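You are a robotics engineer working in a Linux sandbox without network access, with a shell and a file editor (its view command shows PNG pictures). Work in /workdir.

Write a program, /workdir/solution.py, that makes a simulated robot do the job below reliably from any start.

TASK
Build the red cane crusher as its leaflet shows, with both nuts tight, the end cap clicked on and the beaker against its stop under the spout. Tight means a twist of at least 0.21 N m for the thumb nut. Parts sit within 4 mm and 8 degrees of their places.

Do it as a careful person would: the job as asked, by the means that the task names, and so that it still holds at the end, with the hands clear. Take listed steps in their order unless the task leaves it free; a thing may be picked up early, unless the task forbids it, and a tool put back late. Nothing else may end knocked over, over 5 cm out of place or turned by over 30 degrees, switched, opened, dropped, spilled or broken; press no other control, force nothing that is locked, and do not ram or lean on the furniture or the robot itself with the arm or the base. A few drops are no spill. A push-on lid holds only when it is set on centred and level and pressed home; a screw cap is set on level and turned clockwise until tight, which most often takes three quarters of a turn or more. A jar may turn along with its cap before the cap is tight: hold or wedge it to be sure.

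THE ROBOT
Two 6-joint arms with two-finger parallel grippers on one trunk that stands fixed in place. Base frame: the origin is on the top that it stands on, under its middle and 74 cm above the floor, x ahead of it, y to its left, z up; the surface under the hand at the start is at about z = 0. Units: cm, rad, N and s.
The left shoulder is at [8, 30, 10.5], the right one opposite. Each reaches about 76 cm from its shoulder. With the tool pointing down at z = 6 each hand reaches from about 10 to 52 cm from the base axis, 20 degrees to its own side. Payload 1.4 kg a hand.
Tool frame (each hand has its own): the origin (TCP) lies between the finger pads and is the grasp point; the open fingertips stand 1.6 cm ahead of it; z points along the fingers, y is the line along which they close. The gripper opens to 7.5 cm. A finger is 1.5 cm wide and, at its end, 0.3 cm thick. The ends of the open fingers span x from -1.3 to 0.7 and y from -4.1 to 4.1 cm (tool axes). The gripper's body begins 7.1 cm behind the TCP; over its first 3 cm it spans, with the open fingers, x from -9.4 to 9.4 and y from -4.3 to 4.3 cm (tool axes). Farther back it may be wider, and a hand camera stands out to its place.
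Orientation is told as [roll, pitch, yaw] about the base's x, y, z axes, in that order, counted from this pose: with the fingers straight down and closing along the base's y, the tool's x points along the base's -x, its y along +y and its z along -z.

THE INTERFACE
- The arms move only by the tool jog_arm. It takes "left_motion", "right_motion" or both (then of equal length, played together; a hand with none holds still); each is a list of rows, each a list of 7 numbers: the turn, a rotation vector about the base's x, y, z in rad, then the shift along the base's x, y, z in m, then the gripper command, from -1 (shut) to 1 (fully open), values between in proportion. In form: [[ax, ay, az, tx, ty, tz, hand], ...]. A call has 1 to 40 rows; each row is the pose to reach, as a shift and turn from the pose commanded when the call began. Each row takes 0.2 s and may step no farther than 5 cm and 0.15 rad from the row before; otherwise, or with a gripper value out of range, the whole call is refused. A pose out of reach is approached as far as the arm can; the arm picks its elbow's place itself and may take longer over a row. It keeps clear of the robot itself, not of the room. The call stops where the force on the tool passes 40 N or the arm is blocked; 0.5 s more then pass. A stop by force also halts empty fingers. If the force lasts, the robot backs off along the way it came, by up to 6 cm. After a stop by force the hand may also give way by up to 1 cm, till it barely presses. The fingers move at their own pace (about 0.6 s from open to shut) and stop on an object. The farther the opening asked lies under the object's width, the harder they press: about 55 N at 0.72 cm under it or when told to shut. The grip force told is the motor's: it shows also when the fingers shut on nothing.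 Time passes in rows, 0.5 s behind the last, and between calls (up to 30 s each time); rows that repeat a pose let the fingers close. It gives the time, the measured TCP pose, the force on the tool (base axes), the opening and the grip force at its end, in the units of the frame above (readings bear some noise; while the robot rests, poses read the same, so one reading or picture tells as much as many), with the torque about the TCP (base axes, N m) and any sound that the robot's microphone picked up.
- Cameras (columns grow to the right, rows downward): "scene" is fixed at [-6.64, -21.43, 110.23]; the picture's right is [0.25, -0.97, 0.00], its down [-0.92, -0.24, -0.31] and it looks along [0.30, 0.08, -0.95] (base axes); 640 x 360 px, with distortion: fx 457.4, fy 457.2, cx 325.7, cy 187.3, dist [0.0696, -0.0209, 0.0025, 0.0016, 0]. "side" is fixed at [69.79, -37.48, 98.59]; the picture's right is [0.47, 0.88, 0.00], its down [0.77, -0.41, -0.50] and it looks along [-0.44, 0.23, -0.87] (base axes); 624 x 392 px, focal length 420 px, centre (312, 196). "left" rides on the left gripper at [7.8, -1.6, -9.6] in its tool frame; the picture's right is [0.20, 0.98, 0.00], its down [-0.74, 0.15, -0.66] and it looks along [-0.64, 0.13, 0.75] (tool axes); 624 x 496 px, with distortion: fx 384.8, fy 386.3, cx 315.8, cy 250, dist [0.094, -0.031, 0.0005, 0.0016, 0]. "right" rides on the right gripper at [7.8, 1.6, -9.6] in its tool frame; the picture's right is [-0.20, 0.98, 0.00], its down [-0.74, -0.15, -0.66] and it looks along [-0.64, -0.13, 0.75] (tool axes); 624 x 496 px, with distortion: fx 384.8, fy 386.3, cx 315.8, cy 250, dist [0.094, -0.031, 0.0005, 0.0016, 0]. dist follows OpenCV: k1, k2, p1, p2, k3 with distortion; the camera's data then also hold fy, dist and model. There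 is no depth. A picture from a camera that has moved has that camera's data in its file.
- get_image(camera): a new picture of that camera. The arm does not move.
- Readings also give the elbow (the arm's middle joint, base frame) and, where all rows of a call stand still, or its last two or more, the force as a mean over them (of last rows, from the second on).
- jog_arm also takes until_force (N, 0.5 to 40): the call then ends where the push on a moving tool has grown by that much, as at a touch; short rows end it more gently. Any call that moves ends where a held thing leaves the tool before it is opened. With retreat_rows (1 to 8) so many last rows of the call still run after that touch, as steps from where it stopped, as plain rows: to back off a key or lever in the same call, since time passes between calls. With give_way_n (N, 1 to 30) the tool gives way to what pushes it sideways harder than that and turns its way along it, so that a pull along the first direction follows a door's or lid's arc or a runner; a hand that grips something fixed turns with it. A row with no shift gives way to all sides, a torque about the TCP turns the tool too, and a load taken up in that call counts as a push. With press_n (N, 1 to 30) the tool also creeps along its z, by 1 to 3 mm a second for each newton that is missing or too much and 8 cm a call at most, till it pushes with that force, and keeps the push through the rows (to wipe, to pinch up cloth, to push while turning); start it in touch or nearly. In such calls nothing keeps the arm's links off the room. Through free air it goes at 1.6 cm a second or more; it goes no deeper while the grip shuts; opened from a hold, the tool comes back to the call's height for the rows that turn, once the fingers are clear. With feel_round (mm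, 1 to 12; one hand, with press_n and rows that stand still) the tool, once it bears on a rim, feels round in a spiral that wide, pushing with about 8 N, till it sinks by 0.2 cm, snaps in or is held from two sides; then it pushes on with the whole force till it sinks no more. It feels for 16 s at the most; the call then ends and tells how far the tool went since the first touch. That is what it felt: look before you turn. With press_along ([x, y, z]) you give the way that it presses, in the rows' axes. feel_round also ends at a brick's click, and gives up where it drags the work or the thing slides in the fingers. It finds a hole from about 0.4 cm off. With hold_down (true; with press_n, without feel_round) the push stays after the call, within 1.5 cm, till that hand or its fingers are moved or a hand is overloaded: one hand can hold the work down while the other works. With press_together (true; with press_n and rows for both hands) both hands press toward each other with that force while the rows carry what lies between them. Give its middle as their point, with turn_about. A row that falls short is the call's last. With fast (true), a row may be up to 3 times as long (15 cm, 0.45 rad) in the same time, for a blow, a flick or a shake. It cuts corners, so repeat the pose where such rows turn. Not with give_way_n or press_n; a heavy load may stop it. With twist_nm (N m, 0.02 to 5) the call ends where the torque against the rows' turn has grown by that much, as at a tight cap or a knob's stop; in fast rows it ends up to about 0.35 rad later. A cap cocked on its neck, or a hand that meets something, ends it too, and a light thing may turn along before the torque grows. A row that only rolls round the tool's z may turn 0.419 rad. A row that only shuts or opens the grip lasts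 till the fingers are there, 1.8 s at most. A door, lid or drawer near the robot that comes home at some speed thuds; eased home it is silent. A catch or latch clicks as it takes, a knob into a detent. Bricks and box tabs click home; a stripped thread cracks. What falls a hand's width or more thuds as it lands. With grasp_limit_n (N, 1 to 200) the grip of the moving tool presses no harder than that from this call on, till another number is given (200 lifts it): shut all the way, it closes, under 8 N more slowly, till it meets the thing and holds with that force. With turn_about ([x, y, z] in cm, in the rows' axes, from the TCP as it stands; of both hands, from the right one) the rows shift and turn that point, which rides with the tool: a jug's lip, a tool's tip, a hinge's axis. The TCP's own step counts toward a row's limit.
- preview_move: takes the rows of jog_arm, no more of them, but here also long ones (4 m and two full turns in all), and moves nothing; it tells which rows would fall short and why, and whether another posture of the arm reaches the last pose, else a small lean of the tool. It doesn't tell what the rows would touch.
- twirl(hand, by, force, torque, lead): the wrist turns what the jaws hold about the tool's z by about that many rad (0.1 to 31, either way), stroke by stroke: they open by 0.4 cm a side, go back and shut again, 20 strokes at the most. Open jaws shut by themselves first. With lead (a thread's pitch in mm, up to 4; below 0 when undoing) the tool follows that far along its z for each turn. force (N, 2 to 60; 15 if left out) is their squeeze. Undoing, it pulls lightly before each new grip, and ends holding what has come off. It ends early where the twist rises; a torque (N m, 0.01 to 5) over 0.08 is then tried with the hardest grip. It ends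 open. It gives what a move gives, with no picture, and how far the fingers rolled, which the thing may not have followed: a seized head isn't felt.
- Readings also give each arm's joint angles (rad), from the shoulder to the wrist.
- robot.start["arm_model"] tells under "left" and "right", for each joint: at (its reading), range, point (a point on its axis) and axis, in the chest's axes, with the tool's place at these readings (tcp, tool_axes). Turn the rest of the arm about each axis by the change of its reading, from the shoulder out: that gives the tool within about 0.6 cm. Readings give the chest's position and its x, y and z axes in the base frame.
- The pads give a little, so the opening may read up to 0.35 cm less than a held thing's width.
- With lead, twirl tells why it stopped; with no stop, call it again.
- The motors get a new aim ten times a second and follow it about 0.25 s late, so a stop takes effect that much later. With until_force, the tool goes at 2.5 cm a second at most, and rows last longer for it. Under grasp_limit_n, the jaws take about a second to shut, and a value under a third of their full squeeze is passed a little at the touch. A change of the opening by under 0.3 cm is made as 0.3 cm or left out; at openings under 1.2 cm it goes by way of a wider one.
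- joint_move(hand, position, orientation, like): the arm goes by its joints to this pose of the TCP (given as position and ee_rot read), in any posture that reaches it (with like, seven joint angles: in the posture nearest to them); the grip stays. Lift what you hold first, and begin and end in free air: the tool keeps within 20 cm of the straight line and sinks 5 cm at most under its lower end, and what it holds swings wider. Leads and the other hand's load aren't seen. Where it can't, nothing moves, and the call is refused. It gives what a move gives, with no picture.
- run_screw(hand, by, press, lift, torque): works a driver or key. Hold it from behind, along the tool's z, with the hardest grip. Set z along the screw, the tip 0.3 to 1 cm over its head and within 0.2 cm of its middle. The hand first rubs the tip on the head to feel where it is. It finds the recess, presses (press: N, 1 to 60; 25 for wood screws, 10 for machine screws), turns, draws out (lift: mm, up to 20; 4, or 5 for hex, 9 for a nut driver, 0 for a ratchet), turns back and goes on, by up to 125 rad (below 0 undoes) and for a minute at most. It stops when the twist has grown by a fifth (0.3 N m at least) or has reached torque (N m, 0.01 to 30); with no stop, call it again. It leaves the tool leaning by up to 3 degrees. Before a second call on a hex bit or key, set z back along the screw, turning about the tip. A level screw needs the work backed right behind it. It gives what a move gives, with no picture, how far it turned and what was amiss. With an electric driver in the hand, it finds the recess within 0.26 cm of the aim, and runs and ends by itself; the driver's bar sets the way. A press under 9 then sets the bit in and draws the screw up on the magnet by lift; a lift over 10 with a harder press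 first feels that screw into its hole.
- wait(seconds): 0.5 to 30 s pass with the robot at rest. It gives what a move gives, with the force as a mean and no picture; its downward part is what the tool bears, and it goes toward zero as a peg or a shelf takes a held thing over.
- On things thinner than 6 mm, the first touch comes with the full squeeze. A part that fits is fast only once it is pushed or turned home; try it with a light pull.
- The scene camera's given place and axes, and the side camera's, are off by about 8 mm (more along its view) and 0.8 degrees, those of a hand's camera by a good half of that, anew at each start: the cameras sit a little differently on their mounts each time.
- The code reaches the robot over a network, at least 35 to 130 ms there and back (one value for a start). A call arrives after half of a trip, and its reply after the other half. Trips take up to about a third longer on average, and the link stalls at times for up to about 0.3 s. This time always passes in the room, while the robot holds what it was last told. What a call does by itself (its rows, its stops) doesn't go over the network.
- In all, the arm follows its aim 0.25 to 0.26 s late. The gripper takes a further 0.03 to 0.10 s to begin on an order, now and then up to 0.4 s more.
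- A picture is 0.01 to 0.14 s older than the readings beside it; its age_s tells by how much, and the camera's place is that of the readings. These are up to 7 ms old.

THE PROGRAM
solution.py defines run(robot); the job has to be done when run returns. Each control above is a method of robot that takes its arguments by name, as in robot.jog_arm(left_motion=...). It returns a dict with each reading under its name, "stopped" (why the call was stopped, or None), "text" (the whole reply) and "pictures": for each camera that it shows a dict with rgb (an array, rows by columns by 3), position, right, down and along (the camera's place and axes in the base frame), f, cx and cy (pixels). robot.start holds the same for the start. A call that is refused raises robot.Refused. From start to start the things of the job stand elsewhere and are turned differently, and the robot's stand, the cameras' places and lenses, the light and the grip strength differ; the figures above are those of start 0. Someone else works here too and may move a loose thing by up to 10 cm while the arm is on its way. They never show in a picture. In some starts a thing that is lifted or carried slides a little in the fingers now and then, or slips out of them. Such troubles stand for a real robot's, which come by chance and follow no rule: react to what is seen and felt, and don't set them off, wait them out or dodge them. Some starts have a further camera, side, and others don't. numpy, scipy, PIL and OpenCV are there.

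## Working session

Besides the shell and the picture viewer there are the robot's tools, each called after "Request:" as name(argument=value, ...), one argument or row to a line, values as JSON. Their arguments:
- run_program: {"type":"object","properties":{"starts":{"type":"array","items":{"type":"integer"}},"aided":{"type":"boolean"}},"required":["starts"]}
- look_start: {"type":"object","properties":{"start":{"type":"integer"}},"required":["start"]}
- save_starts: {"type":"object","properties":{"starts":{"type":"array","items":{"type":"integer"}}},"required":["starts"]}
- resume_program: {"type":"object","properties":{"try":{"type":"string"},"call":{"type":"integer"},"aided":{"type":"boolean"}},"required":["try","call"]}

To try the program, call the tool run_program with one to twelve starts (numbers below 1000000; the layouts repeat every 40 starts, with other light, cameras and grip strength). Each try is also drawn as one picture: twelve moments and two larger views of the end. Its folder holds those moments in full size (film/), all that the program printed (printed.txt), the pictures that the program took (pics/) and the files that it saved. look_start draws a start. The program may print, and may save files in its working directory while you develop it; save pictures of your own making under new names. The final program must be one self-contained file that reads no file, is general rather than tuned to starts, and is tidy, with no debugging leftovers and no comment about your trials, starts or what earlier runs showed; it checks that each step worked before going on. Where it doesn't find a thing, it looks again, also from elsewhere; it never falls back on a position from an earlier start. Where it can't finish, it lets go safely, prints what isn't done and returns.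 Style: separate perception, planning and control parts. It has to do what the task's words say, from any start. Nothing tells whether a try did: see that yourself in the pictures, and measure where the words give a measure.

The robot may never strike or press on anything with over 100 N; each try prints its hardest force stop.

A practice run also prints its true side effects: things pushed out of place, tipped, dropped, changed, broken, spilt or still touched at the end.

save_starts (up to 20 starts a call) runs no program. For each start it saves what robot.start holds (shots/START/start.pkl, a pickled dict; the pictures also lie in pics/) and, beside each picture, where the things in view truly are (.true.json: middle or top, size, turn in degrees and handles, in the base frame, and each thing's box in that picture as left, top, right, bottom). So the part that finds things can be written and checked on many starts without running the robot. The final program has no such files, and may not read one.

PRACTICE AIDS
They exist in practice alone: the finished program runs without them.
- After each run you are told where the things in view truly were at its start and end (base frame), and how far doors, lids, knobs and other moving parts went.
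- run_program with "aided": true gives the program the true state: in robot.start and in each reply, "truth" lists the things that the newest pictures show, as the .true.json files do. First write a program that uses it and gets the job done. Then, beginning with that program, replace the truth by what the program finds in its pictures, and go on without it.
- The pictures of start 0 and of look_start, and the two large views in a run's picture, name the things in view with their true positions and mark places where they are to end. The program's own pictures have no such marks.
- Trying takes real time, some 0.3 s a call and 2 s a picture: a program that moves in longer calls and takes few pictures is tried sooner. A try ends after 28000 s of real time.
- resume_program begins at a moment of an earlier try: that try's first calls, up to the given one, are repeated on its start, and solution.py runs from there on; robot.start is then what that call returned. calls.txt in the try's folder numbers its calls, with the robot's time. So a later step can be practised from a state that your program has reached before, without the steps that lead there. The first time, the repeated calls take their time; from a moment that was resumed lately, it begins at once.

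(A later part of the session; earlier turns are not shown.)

```bash
cd /workdir; ./lg.sh 026_start2 10 11 '^(slide|  v|measure|off|side)' 200 | head -40; ls runs/026_start2/keep | sed -n '95,135p' | tr '\n' ' '; python3 - <<'E'
import pickle
m=pickle.load(open('runs/026_start2/meta.pkl','rb'))
print([(i,x['n'],x['cam'][0]) for i,x in enumerate(m) if 455<x['n']<560])
E
grep -n "^ok bush\|^inspect" runs/026_start2/log.txt | head -30; cat dev/lib.py | head -60
```

```text
LEG 10 bush left [27.91 68.86 0.85] 30.0 (0, 0, 1.4) False 5.03
sighted bush [-0.14 -0. -0.02] 105 0.48
sighted bush [-0.27 0.21 -0.01] 115 0.43
TROUBLE the bush is not where it was
inspect [27.77 68.85 1.2] 3 3 bush 162.75 1.0
ok bush [27.65 68.79 0.92] 163 1.0 5
plan bush 1.1 3.1
LEG 10 bush left [27.65 68.79 0.92] 30.0 (0, 0, 1.4) False 4.24
sighted bush [0.06 0.01 0.] 104 0.73
sighted bush [-0.28 0.13 0.01] 114 0.7
at grasp [-0.07 -0.01 0.03]
closed bush -0.28 59.2
hold 0.81 [0.03 0.14 -0.01 -0.04 0.02 -0.04]
hold 0.66 [0.05 1.02 -0.03 0. 0.01 0.01]
peck 3.6 2.82 [0.01 0.08 0.] [1.5, -0.5, 1.6] 2.18
peck 1.1 0.69 [0.07 -0.04 -0.] [-0.4, 0.7, 9.9] 2.18
VERIFY bush 0.75 123.76 [-0.04 -0.03 0.18] [-0.09 -0.29] -45.63
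== checkpoint 497 s11 t=1094 cpu=160
real 1294
plan bush 1.7 8.3
259_left.png 264_left.png 268_left.png 274_left.png 277_left.png 279_left.png 281_left.png 283_left.png 289_left.png 291_left.png 296_left.png 299_left.png 302_left.png 304_left.png 308_left.png 315_left.png 316_right.png 322_left.png 323_right.png 326_left.png 328_left.png 332_left.png 336_right.png 338_right.png 339_left.png 344_left.png 345_right.png 352_left.png 353_right.png 356_left.png 358_left.png 362_left.png 367_left.png 368_right.png 375_left.png 376_right.png 379_left.png 381_left.png 385_left.png 390_left.png 391_right.png [(160, 457, 'l'), (161, 458, 'r'), (162, 460, 'l'), (163, 462, 'l'), (164, 466, 'l'), (165, 468, 'l'), (166, 470, 'l'), (167, 472, 'l'), (168, 474, 'l'), (169, 476, 'l'), (170, 478, 'l'), (171, 482, 'l'), (172, 487, 'l'), (173, 488, 'r'), (174, 496, 'l'), (175, 497, 'r'), (176, 499, 'l'), (177, 501, 'l'), (178, 508, 'l'), (179, 510, 'l'), (180, 512, 'l'), (181, 514, 'l'), (182, 516, 'l'), (183, 518, 'l'), (184, 520, 'l'), (185, 522, 'l'), (186, 524, 'l'), (187, 526, 'l'), (188, 528, 'l'), (189, 530, 'l'), (190, 532, 'l'), (191, 534, 'l'), (192, 536, 'l'), (193, 538, 'l'), (194, 540, 'l'), (195, 542, 'l'), (196, 544, 'l'), (197, 546, 'l'), (198, 548, 'l'), (199, 550, 'l'), (200, 556, 'l'), (201, 558, 'l')]
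2:ok bush [27.91 68.54  0.85] 122 0.9 0
3:ok bush [48.91 65.34  1.1 ] 130 0.84 180
5:ok bush [28.06 60.42  2.04] 162 1.0 0
6:ok bush [17.03 47.05  2.04] 110 0.85 0
7:ok bush [29.77 47.08  2.04] 173 0.97 0
8:ok bush [24.74 44.21  2.04] 184 1.03 0
18:inspect [17.19 -0.35  2.3 ] 48 3 gear 378.78 0.94
20:inspect [ 9.93 45.19  2.3 ] 51 3 long roll 322.34 1.0
22:inspect [50.19 51.13  3.3 ] 54 3 crank 137.9 0.74
23:inspect [33.03 82.81  3.3 ] 57 3 crank 68.59 0.53
24:inspect [49.86 15.49  3.3 ] 60 3 crank 68.74 0.54
25:inspect [34.02 -3.65  2.3 ] 63 3 crank 387.72 1.04
309:inspect [27.77 68.85  1.2 ] 3 3 bush 162.75 1.0
310:ok bush [27.65 68.79  0.92] 163 1.0 5
341:inspect [49.14 65.63  1.45] 3 3 bush -24.12 0.29
342:ok bush [41.92 64.23  2.04] 235 0.83 180
349:inspect [41.92 64.23  2.39] 3 3 bush 112.04 0.77
350:inspect [41.95 64.18  2.02] 6 5 bush 218.93 0.82
351:ok bush [41.93 64.22  2.04] 219 0.82 180
361:inspect [41.72 64.29  2.39] 3 3 bush 117.51 0.78
362:inspect [41.76 64.17  2.05] 5 5 bush 225.25 0.85
363:ok bush [41.79 64.15  2.04] 225 0.85 180
370:inspect [41.79 64.15  2.39] 3 3 bush 76.98 0.64
371:inspect [41.71 64.22  2.04] 5 5 bush 184.84 0.74
372:ok bush [41.88 64.12  2.04] 185 0.74 180
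380:inspect [41.95 64.01  2.39] 3 3 bush 148.1 0.83
381:ok bush [41.87 64.22  2.04] 148 0.83 180
389:inspect [41.74 64.29  2.39] 3 3 bush 117.71 0.76
390:inspect [41.68 64.23  2.04] 5 5 bush 210.61 0.79
391:ok bush [41.73 64.21  2.04] 211 0.79 180
import sys,pickle,glob,time,os
os.environ['OMP_NUM_THREADS']='1'
sys.path.insert(0,'/workdir');sys.path.insert(0,'/workdir/tmp')
from mont import mont
from truth import truth
exec(compile(''.join(open(f).read() for f in sorted(glob.glob('/workdir/src/*.py'))),'/workdir/tmp/all.py','exec'))
open('/workdir/tmp/all.py','w').write(''.join(open(f).read() for f in sorted(glob.glob('/workdir/src/*.py'))))
cv2.setNumThreads(1)
np.set_printoptions(precision=2,suppress=True,linewidth=170)
NOM={h:Arm(h) for h in HANDS}
def rpy(e): return Rotation.from_euler('xyz',e).as_matrix()@TOOL_DOWN
def old(run):
    out=[]
    for f in sorted(glob.glob(f'/workdir/runs/{run}/p*.pkl')):
        d=pickle.load(open(f,'rb'))
        if d['cam'] in HANDS and d['tag']!='grip':
            L=d['last'];d['q']={h:NOM[h].joints_for(pose(L[h+'_position'],rpy(L[h+'_ee_rot']))) for h in HANDS};d['shot']=d['r']['pictures'][d['cam']];out.append(d)
    return out
def oldpic(d,M,cov=doubt(.12*DEG,.05)):
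    h=d['cam'];B=[M[k].balls(M[k].true_joints(d['q'][k]),hand_balls(k,d['last'][k+'_opening'])) for k in HANDS]
    return Picture(d['shot'],h,d['q'][h],Frame(M[h].camera(d['q'][h])[0],cov),B)
def models(): return {h:Arm(h) for h in HANDS}
def showm(M):
    for h in HANDS: v=M[h].values;print('  ',h,'off',v[:6]/DEG,'sag',v[6:12]/DEG,'mount',v[12:15]/DEG,v[15:18],'foot',v[18:21]/DEG,v[21:])
def loadK(s):
    D=old(f'005_start{s}')+(old(f'008_start{s}') if s!=22 else [])
    a,b,cams,sup,*_=pickle.load(open(f'/workdir/tmp/K{s}.pkl','rb'));M=models();M['left'].values=a;M['right'].values=b
    P=[oldpic(d,M) for d in D]
    for p,c,n in zip(P,cams,sup):
        if n>60: p.frame.at=c;p.frame.cov=doubt(.05*DEG,.03)
        p.n=n
    return P,M
def tri(obs):
    A=0;b=0
    for p,px in obs:
        r=unit(p.frame.at[:3,:3]@np.r_[p.slopes([px])[0],1]);m=np.eye(3)-np.outer(r,r);A=A+m;b=b+m@p.eye()
    x=np.linalg.solve(A,b);return x,max(norm(p.project(x)[0]-px) for p,px in obs)
def draw(o,size=300,pad=1.15,mark=True,r=12):
    pts,px,n,w=o.lay();c=(px.min(0)+px.max(0))/2;half=max(12,(px.max(0)-px.min(0)).max()/2*pad);k=size/2/half
    M=np.array([[-k,0,size/2+k*c[0]],[0,-k,size/2+k*c[1]]]);im=cv2.warpAffine((255*(o.picture.rgb[:,:,::-1]/255.)**0.8).astype(np.uint8),M,(size,size),flags=cv2.INTER_CUBIC)
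    if mark:
        for p in px@M[:,:2].T+M[:,2]: cv2.circle(im,tuple(np.round(p*16).astype(int)),r,(255,255,0),-1,cv2.LINE_AA,4)
    return im

def survey(run,M=None):
    """pictures of a dev run, as the program would have them"""
    M=M or models();P=[]
    meta=pickle.load(open(f'/workdir/runs/{run}/meta.pkl','rb'));files=sorted(glob.glob(f'/workdir/runs/{run}/keep/*.png'));files=[f for f in files if not os.path.basename(f).startswith('000')]
    assert len(files)==len(meta),(len(files),len(meta))
    for m,f in zip(meta,files):
        L=m['last'];q={h:NOM[h].joints_for(pose(L[h+'_position'],rpy(L[h+'_ee_rot']))) for h in HANDS}
        d=dict(cam=m['cam'],last=L,q=q,shot=dict(m['lens'],rgb=cv2.imread(f)[:,:,::-1].copy()))
        P.append(oldpic(d,M));P[-1].d=d
    return P,M
def sheet(P,cols=6,scale=.42,out='/workdir/tmp/a.png'):
    ims=[]
    for k,p in enumerate(P):
        im=np.ascontiguousarray((p if isinstance(p,np.ndarray) else p.rgb)[::-1,::-1,::-1]);cv2.putText(im,str(k),(5,45),0,1.6,(0,255,255),3);ims.append(im)
    mont(ims,cols,out,scale)
def calib(run):
```

```bash
cd /workdir; cat > dev/pics.py <<'E'
# pics.py RUN n1 n2 ... [-s scale] [-c cols] [-z x0 y0 x1 y1]: pictures of a run by call number
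import sys,glob,pickle,os,cv2,numpy as np
sys.path.insert(0,'/workdir/tmp')
from mont import mont
a=sys.argv[1:];run=a.pop(0);sc=.5;cols=4;z=None;ns=[]
while a:
    x=a.pop(0)
    if x=='-s': sc=float(a.pop(0))
    elif x=='-c': cols=int(a.pop(0))
    elif x=='-z': z=[int(a.pop(0)) for _ in range(4)]
    else: ns.append(int(x))
meta=pickle.load(open(f'/workdir/runs/{run}/meta.pkl','rb'))
d=f'/workdir/runs/{run}/keep';d=d if os.path.isdir(d) else d[:-4]+'pics'
files=[f for f in sorted(glob.glob(d+'/*.png'),key=lambda f:int(os.path.basename(f).split('_')[0])) if not os.path.basename(f).startswith('000')]
files=files[len(files)-len(meta):]
ims=[]
for n in ns:
    k=min(range(len(meta)),key=lambda i:abs(meta[i]['n']-n));im=np.ascontiguousarray(cv2.imread(files[k])[::-1,::-1])
    if z: im=np.ascontiguousarray(im[z[1]:z[3],z[0]:z[2]])
    im=(255*(im/255.)**.8).astype(np.uint8);cv2.putText(im,str(meta[k]['n']),(5,25),0,.8,(0,255,255),2);ims.append(im)
mont(ims,cols,'/workdir/tmp/a.png',sc)
E
python3 dev/pics.py 026_start2 499 501 508 510 512 556 558 564 -s .6; grep -n "true\|bush" runs/026_start2/printed.txt | head
```

```text
1:11 the bush is not where it was | 18 troubles, 257 pics, real 1786 cpu 239 sim 1583
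```

View /workdir/tmp/a.png

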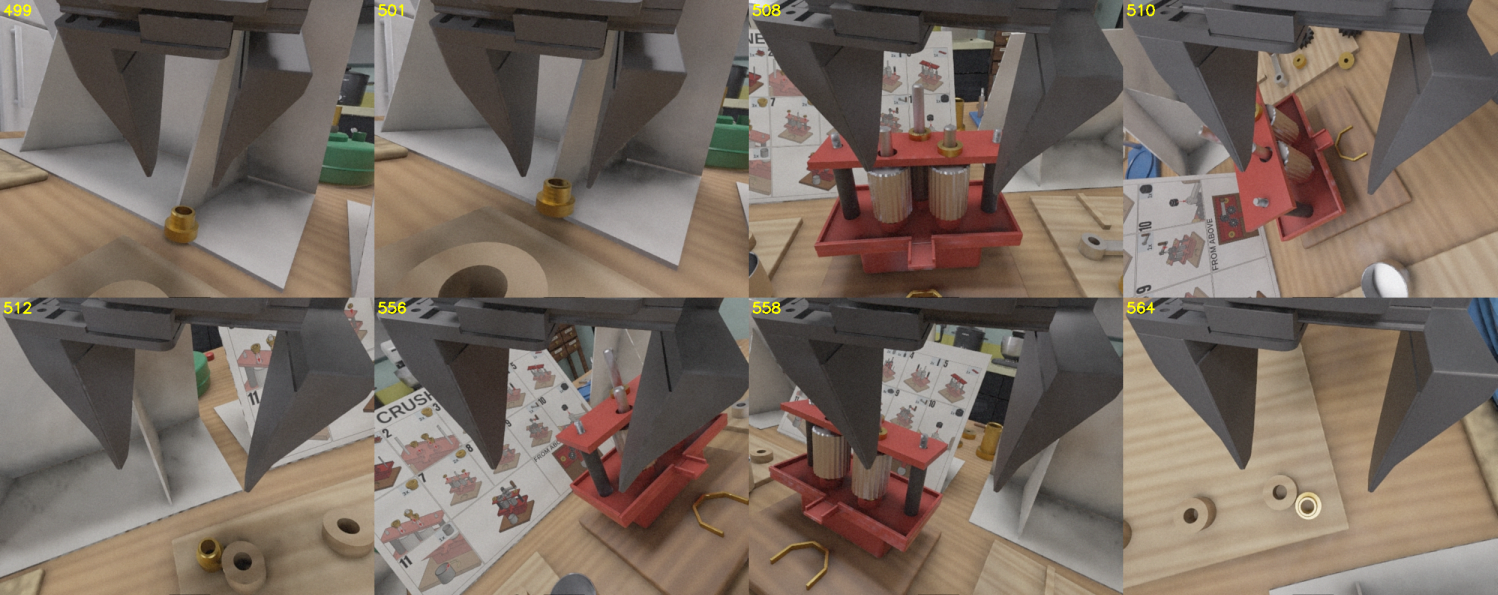

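```bash
cd /workdir; python3 - <<'E'
import pickle
m=pickle.load(open('runs/026_start2/meta.pkl','rb'))
print([(x['n'],round(x['last']['left_opening'],1)) for i,x in enumerate(m) if 545<x['n']<680 and x['last']['left_opening']<7])
E
cat src/d_sight.py
```

```text
[(548, 3.8), (550, 3.8), (572, 3.7), (588, 2.5), (590, 2.5), (604, 3.8), (606, 3.8), (623, 3.8), (640, 3.8), (656, 3.8), (673, 3.8), (675, 3.8)]
# ======================================================================================================================
# Perception: matching shapes with pictures
# ======================================================================================================================

BORDER = 50


def doubt(turn, shift):
    """A covariance of a pose from the spreads of its turn and of its shift."""
    return np.diag(np.r_[np.ones(3) * turn, np.ones(3) * shift] ** 2)


@dataclass(eq=False)
class Frame:
    """An uncertain pose, told in its parent's frame."""
    at: np.ndarray
    cov: np.ndarray
    parent: "Frame" = None

    def world(self):
        return self.parent.world() @ self.at if self.parent else self.at

    def chain(self):
        return [self] + (self.parent.chain() if self.parent else [])


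def sample(image, pixels):
    flat = pixels.reshape(len(pixels), -1, 2).astype(np.float32)
    values = cv2.remap(image, flat, None, cv2.INTER_LINEAR, borderMode=cv2.BORDER_REPLICATE)
    return values.reshape(pixels.shape[:-1] + image.shape[2:])


class Picture:
    """A picture with its lens, its camera's frame and the balls of the robot that may hide things in it."""

    def __init__(self, shot, hand, read, frame, robot_balls):
        self.rgb, self.hand, self.read, self.frame = shot["rgb"], hand, read, frame
        self.place_robot(robot_balls)
        self.focal = np.array([shot["f"], shot.get("fy", shot["f"])])
        self.centre = np.array([shot["cx"], shot["cy"]])
        self.dist = np.array(shot.get("dist", np.zeros(5)), float)
        self.size = np.array(self.rgb.shape[1::-1])

    def place_robot(self, balls):
        """Keeps the balls of the robot's pieces, each as middles and radii, in the camera's frame."""
        middles, radii = (np.concatenate(column) for column in zip(*balls))
        self.robot_balls = carry(inverse(self.frame.world()), middles), radii

    def eye(self):
        return self.frame.world()[:3, 3]

    def project(self, points):
        """Pixels and depths of points."""
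        local = carry(inverse(self.frame.world()), np.reshape(points, (-1, 3))).reshape(np.shape(points))
        x, y = np.moveaxis(np.clip(local[..., :2] / np.maximum(local[..., 2:], 0.5), -1.4, 1.4), -1, 0)
        k1, k2, p1, p2, k3 = self.dist
        r2 = x * x + y * y
        gain = 1 + r2 * (k1 + r2 * (k2 + r2 * k3))
        bent = np.stack([x * gain + 2 * p1 * x * y + p2 * (r2 + 2 * x * x),
                         y * gain + 2 * p2 * x * y + p1 * (r2 + 2 * y * y)], -1)
        return bent * self.focal + self.centre, local[..., 2]

    def slopes(self, pixels):
        """x / z and y / z in the camera's frame for pixels."""
        lens = np.array([[self.focal[0], 0, self.centre[0]], [0, self.focal[1], self.centre[1]], [0, 0, 1]])
        return cv2.undistortPoints(np.array(pixels, float).reshape(-1, 1, 2), lens, self.dist)[:, 0]

    def on_level(self, pixels, z):
        """Where the rays of pixels meet the level z."""
        rays = np.c_[self.slopes(pixels), np.ones(len(pixels))] @ self.frame.world()[:3, :3].T
        return self.eye() + rays * ((z - self.eye()[2]) / np.minimum(rays[:, 2:], -1e-3))

    def faces(self, point, size=0.0):
        """Whether a ball may lie in the picture."""
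        pixel, depth = self.project(point)
        return 3 < depth < 75 and np.all(np.abs(pixel - self.size / 2) < self.size / 2 + size * self.focal / depth)

    def shows(self, points, border=4, pad=0.18):
        """Which points lie in the picture and not behind the robot."""
        pixels, depth = self.project(points)
        seen = (depth > 3) & np.all((pixels > border) & (pixels < self.size - 1 - border), -1)
        if seen.any():
            balls, radii = self.robot_balls[0], self.robot_balls[1] + pad
            rays = carry(inverse(self.frame.world()), points[seen])
            near = in_the_way(balls, radii, rays) & (norm(balls) > radii + 2.3)
            along = unit(rays) @ balls[near].T
            seen[seen] = ~np.any((dot(balls[near], balls[near]) - along ** 2 < radii[near] ** 2) & (along > 0)
                                 & (along < norm(rays, True)), 1)
        return seen

    def clear_of_robot(self, pad=5):
        """A mask of the pixels that do not show the robot."""
        mask = np.full(self.rgb.shape[:2], 255, np.uint8)
        middles, radii = self.robot_balls
        (pixels, depths), ranges = self.project(carry(self.frame.world(), middles)), norm(middles)
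        for k in np.flatnonzero((depths > 0.55 * ranges) & (ranges > radii + 2.5)):
            size = self.focal[0] * radii[k] * ranges[k] / depths[k] ** 2
            cv2.circle(mask, pixels[k].astype(int), int(size + pad), 0, -1)
        return mask

    @functools.lru_cache(10)
    def tones(self):
        """Log brightness and two log colour ratios, smoothed."""
        mix = np.array([[0.3, 0.5, 0.2], [1.3, -1.3, 0.0], [0.45, 0.45, -0.9]], np.float32)
        return cv2.GaussianBlur(cv2.transform(cv2.log(self.rgb + np.float32(22)), mix), (0, 0), 0.8)

    @functools.lru_cache(10)
    def ridges(self):
        """Each pixel's edge as a vector at twice its angle, of a length that levels off at one; with a border."""
        gx, gy = (cv2.Scharr(self.tones(), cv2.CV_32F, d, 1 - d, scale=1 / 32) for d in (1, 0))
        xx, yy, xy = (cv2.GaussianBlur(cv2.transform(a * b, np.ones((1, 3))), (0, 0), 0.7)
                      for a, b in ((gx, gx), (gy, gy), (gx, gy)))
        floor = max(0.022 ** 2, 3 * float(np.percentile((xx + yy)[::4, ::4], 30)))
        scale = floor + 0.6 * (xx + yy) + 0.6 * cv2.GaussianBlur(xx + yy, (0, 0), 2.5)
        return cv2.copyMakeBorder(cv2.merge([(xx - yy) / scale, 2 * xy / scale]), *[BORDER] * 4, cv2.BORDER_CONSTANT)

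    def hues(self):
        """Warmth, reddishness and log brightness."""
        mix = np.array([[1, 0, -1], [1, -2, 1], [0.3, 0.5, 0.2]], np.float32)
        return cv2.transform(cv2.log(cv2.GaussianBlur(self.rgb, (0, 0), 1.0) + np.float32(12)), mix)


def in_the_way(middles, radii, rays):
    """Which balls may meet any of the rays; all are told from the eye."""
    sight = rays.mean(0)
    share = np.clip(middles @ sight / (sight @ sight), 0, 1)
    return norm(middles - share[:, None] * sight) < radii + norm(rays - sight).max()


def unhidden(points, eye, solids):
    """Which points no solid hides from the eye."""
    seen, rays = np.ones(len(points), bool), points - eye
    if len(points) and len(solids):
        middles, halves = np.array([s.at[:3, 3] for s in solids]), np.array([s.half for s in solids])
        for solid in itertools.compress(solids, in_the_way(middles - eye, norm(halves), rays)):
            enter, leave = solid.span(eye, rays)
            seen &= ~((enter < leave - 1e-6) & (enter < 1) & (leave > 0))
    return seen


class Outline:
    """The edges of a shape that a picture should show."""

    def __init__(self, picture, shape, frame, screens=()):
        self.picture, self.frame = picture, frame
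        at = frame.world()
        eye = carry(inverse(at), picture.eye())
        rows = shape.edges(eye)
        stride = max(1, int(2.5 * norm(eye - shape.middle) / picture.focal[0] / shape.pitch))
        rows = rows[::stride]
        rows = rows[unhidden(rows[:, :3] + 0.025 * rows[:, 6:9], eye, shape.fine)]
        whole = len(rows)
        points = carry(at, rows[:, :3] + 0.025 * rows[:, 6:9])
        seen = picture.shows(points)
        seen[seen] = unhidden(points[seen], picture.eye(), screens)
        self.rows, self.share = rows[seen], seen.sum() / max(whole, 1)
        self.rows[:, 9] *= stride

    def take_in(self, others):
        """Adds the edges of outlines whose frames ride on this one's."""
        self.rows = np.concatenate([self.rows] + [Shape.placed(other.rows, other.frame.at) for other in others])
        return self

    def lay(self):
        """Points, pixels, normals in the picture and weights of the edge samples, as the frames stand now."""
        at = self.frame.world()
        points = carry(at, self.rows[:, :3])
        pixels, _ = self.picture.project(points)
        along = (self.picture.project(points + 0.01 * self.rows[:, 3:6] @ at[:3, :3].T)[0] - pixels) / 0.01
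        weights = np.minimum(1.0, norm(along) * self.rows[:, 9] / 4)
        return points, pixels, unit(along)[:, ::-1] * [1, -1], weights

    def scores(self, reach=0, step=1):
        """The summed edge response for each shift in the picture, on a square of `reach` steps, and the weight."""
        _, pixels, normals, weights = self.lay()
        if not len(pixels):
            return np.zeros((2 * reach + 1,) * 2, np.float32), 0.0
        twice = (np.c_[normals[:, 0] ** 2 - normals[:, 1] ** 2, 2 * normals.prod(1)] * weights[:, None])
        if not reach:
            return np.sum(sample(self.picture.ridges(), pixels[None] + BORDER)[0] * twice, keepdims=True), weights.sum()
        span = 2 * reach * step + 1
        windows = np.lib.stride_tricks.sliding_window_view(self.picture.ridges(), (span, span), (0, 1))
        columns, rows = np.round(np.clip(pixels, 0, self.picture.size - 1)).astype(int).T + BORDER - reach * step
        found = windows[..., ::step, ::step][rows, columns]
        return np.einsum("nkab,nk->ab", found, twice.astype(np.float32)), weights.sum()

    def misses(self, reach):
        """Points, normals and weights of the samples, with how many pixels off the nearest good edge lies. Beyond a
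        reach of 3 pixels the outline is matched as a whole."""
        points, pixels, normals, weights = self.lay()
        if reach > 3:
            shifts = lattice(*[np.arange(-reach, reach + 1)] * 2)[:, ::-1]
            scores, weight = self.scores(reach)
            merit = cv2.GaussianBlur(scores, (0, 0), 0.7).ravel() * (1 - 0.15 * dot(shifts, shifts) / reach ** 2)
            return points, normals, weights * np.clip(merit.max() / (weight + 2), 0, 1), normals @ shifts[merit.argmax()]
        steps = np.arange(-reach - 1.0, reach + 1.25, 0.5)
        line = pixels[:, None] + steps[:, None] * normals[:, None]
        aside = 1.2 * normals[:, None, ::-1] * [1, -1]
        tones = sum(sample(self.picture.tones(), line + k * aside) for k in (-1, 0, 1)) / 3
        slope, steps = norm(tones[:, 2:] - tones[:, :-2]), steps[1:-1]
        peak = (slope[:, 1:-1] >= slope[:, :-2]) & (slope[:, 1:-1] > slope[:, 2:])
        merit = peak * np.sqrt(slope[:, 1:-1]) * np.exp(-0.8 * (steps[1:-1] / reach) ** 2)
        row, k = np.arange(len(points)), merit.argmax(1) + 1
        before, top, after = (slope[row, k + d] for d in (-1, 0, 1))
        miss = steps[k] + 0.25 * (after - before) / np.maximum(2 * top - before - after, 1e-6)
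        return points, normals, weights * peak.any(1) * top ** 2 / (top ** 2 + 0.025 ** 2), np.clip(miss, -9, 9)

    def pulls(self, points, normals):
        """For each frame on which the samples depend, how its step moves them along their normals (pixels)."""
        camera = self.picture.frame.world()
        local = carry(inverse(camera), points)
        rate = np.c_[normals, -dot(normals, local[:, :2]) / local[:, 2]] * self.picture.focal[0] / local[:, 2:]
        rate = rate @ camera[:3, :3].T
        mine, cameras = self.frame.chain(), self.picture.frame.chain()
        for frame in mine + cameras:
            sign = (frame in mine) - (frame in cameras)
            if sign:
                axes = frame.parent.world()[:3, :3] if frame.parent else np.eye(3)
                yield frame, sign * np.c_[np.cross(points - frame.world()[:3, 3], rate) @ axes, rate @ axes]


def agreement(outlines):
    """How well outlines lie on edges, from about 0 to 1, and how much edge there is to tell by."""
    total, weight = np.sum([(0.0, 0.0)] + [(s[0, 0], w) for s, w in (o.scores() for o in outlines)], 0)
    return total / (weight + 2), weight


def edge_terms(outlines, frames, reach):
    """For all edge samples: how each step of the frames moves them, their weights and their misses."""
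    terms = []
    for outline in outlines:
        points, normals, weights, misses = outline.misses(reach)
        rates = np.zeros((len(points), len(frames), 6), np.float32)
        for frame, pull in outline.pulls(points, normals):
            if frame in frames:
                rates[:, frames.index(frame)] = pull
        terms.append((rates.reshape(len(points), -1), weights / (1 + weights.sum() / 150), misses))
    return (np.concatenate(column) for column in zip(*terms))


def settle(outlines, priors=None, reaches=(3, 2.5, 2, 1.6, 1.6), keep=True):
    """Moves the frames so that the outlines lie on edges. With `keep`, what was learnt goes into their covariances."""
    outlines = [o for o in outlines if len(o.rows) > 3]
    frames = list(dict.fromkeys(f for o in outlines for f in o.frame.chain() + o.picture.frame.chain()))
    frames = [f for f in frames if f.cov is not None]
    if not frames:
        return
    priors = {f: (priors or {}).get(f, f.at) for f in frames}
    stiffness = block_diag(*[np.linalg.inv(f.cov) for f in frames])
    for reach in reaches:
        rates, weights, misses = edge_terms(outlines, frames, reach)
        back = stiffness @ np.concatenate([step_between(f.at, priors[f]) for f in frames])
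        step = np.zeros(len(back))
        for width in (0.6, 0.4, 0.3):
            trusted = rates.T * (weights / (1 + ((misses - rates @ step) / (width * reach)) ** 2) ** 1.5)
            knowledge = stiffness + trusted @ rates
            step = np.linalg.solve(knowledge, back + trusted @ misses)
        for frame, move in zip(frames, step.reshape(-1, 6)):
            frame.at = nudged(frame.at, move)
    if keep:
        cov = np.linalg.inv(knowledge).reshape(len(frames), 6, len(frames), 6)
        for k, frame in enumerate(frames):
            frame.cov = cov[k, :, k]


def seek(shape, at, pictures, shifts, screens=(), bonus=None):
    """The shift of a pose at which a shape's edges best meet the pictures': (evidence, shifted pose). `bonus` gives
    further scores for the shifts in a picture."""
    middle, frame, total = carry(at, shape.middle), Frame(at, None), np.zeros(len(shifts))
    for picture in pictures:
        pixels = picture.project(np.r_[[middle], middle + shifts])[0]
        offsets = pixels[1:] - pixels[0]
        step = 1 if np.abs(offsets).max() < 14 else 2
        reach = int(min(np.abs(offsets).max() + 2, BORDER) / step)
        scores, weight = Outline(picture, shape, frame, screens).scores(reach, step)
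        scores = (cv2.dilate(scores, None) + scores) / 2 + (bonus(at, picture, reach, step) if bonus else 0)
        total += sample(scores, (offsets / step + reach)[None])[0] - 0.2 * weight
    return total.max(), shifted(at, shifts[total.argmax()])


def refine(shape, at, pictures, screens, cov, reaches=(3, 2.5, 2)):
    """A shape's frame settled on pictures, with the weight of its edges and their agreement. The cameras give way as
    far as they are in doubt, and are put back."""
    frame = Frame(at, cov)
    priors = {each: each.at for each in [frame] + [picture.frame for picture in pictures]}
    for part in (reaches[:2], reaches[2:]):
        outlines = [Outline(picture, shape, frame, screens) for picture in pictures]
        settle(outlines, priors, part, keep=False)
    fit, weight = agreement(outlines)
    for picture in pictures:
        picture.frame.at = priors[picture.frame]
    return weight, fit, frame
```

```bash
cd /workdir; python3 dev/pics.py 026_start2 548 550 572 588 590 604 606 623 -s .9 -z 130 130 500 450
```

```text
(no output)
```

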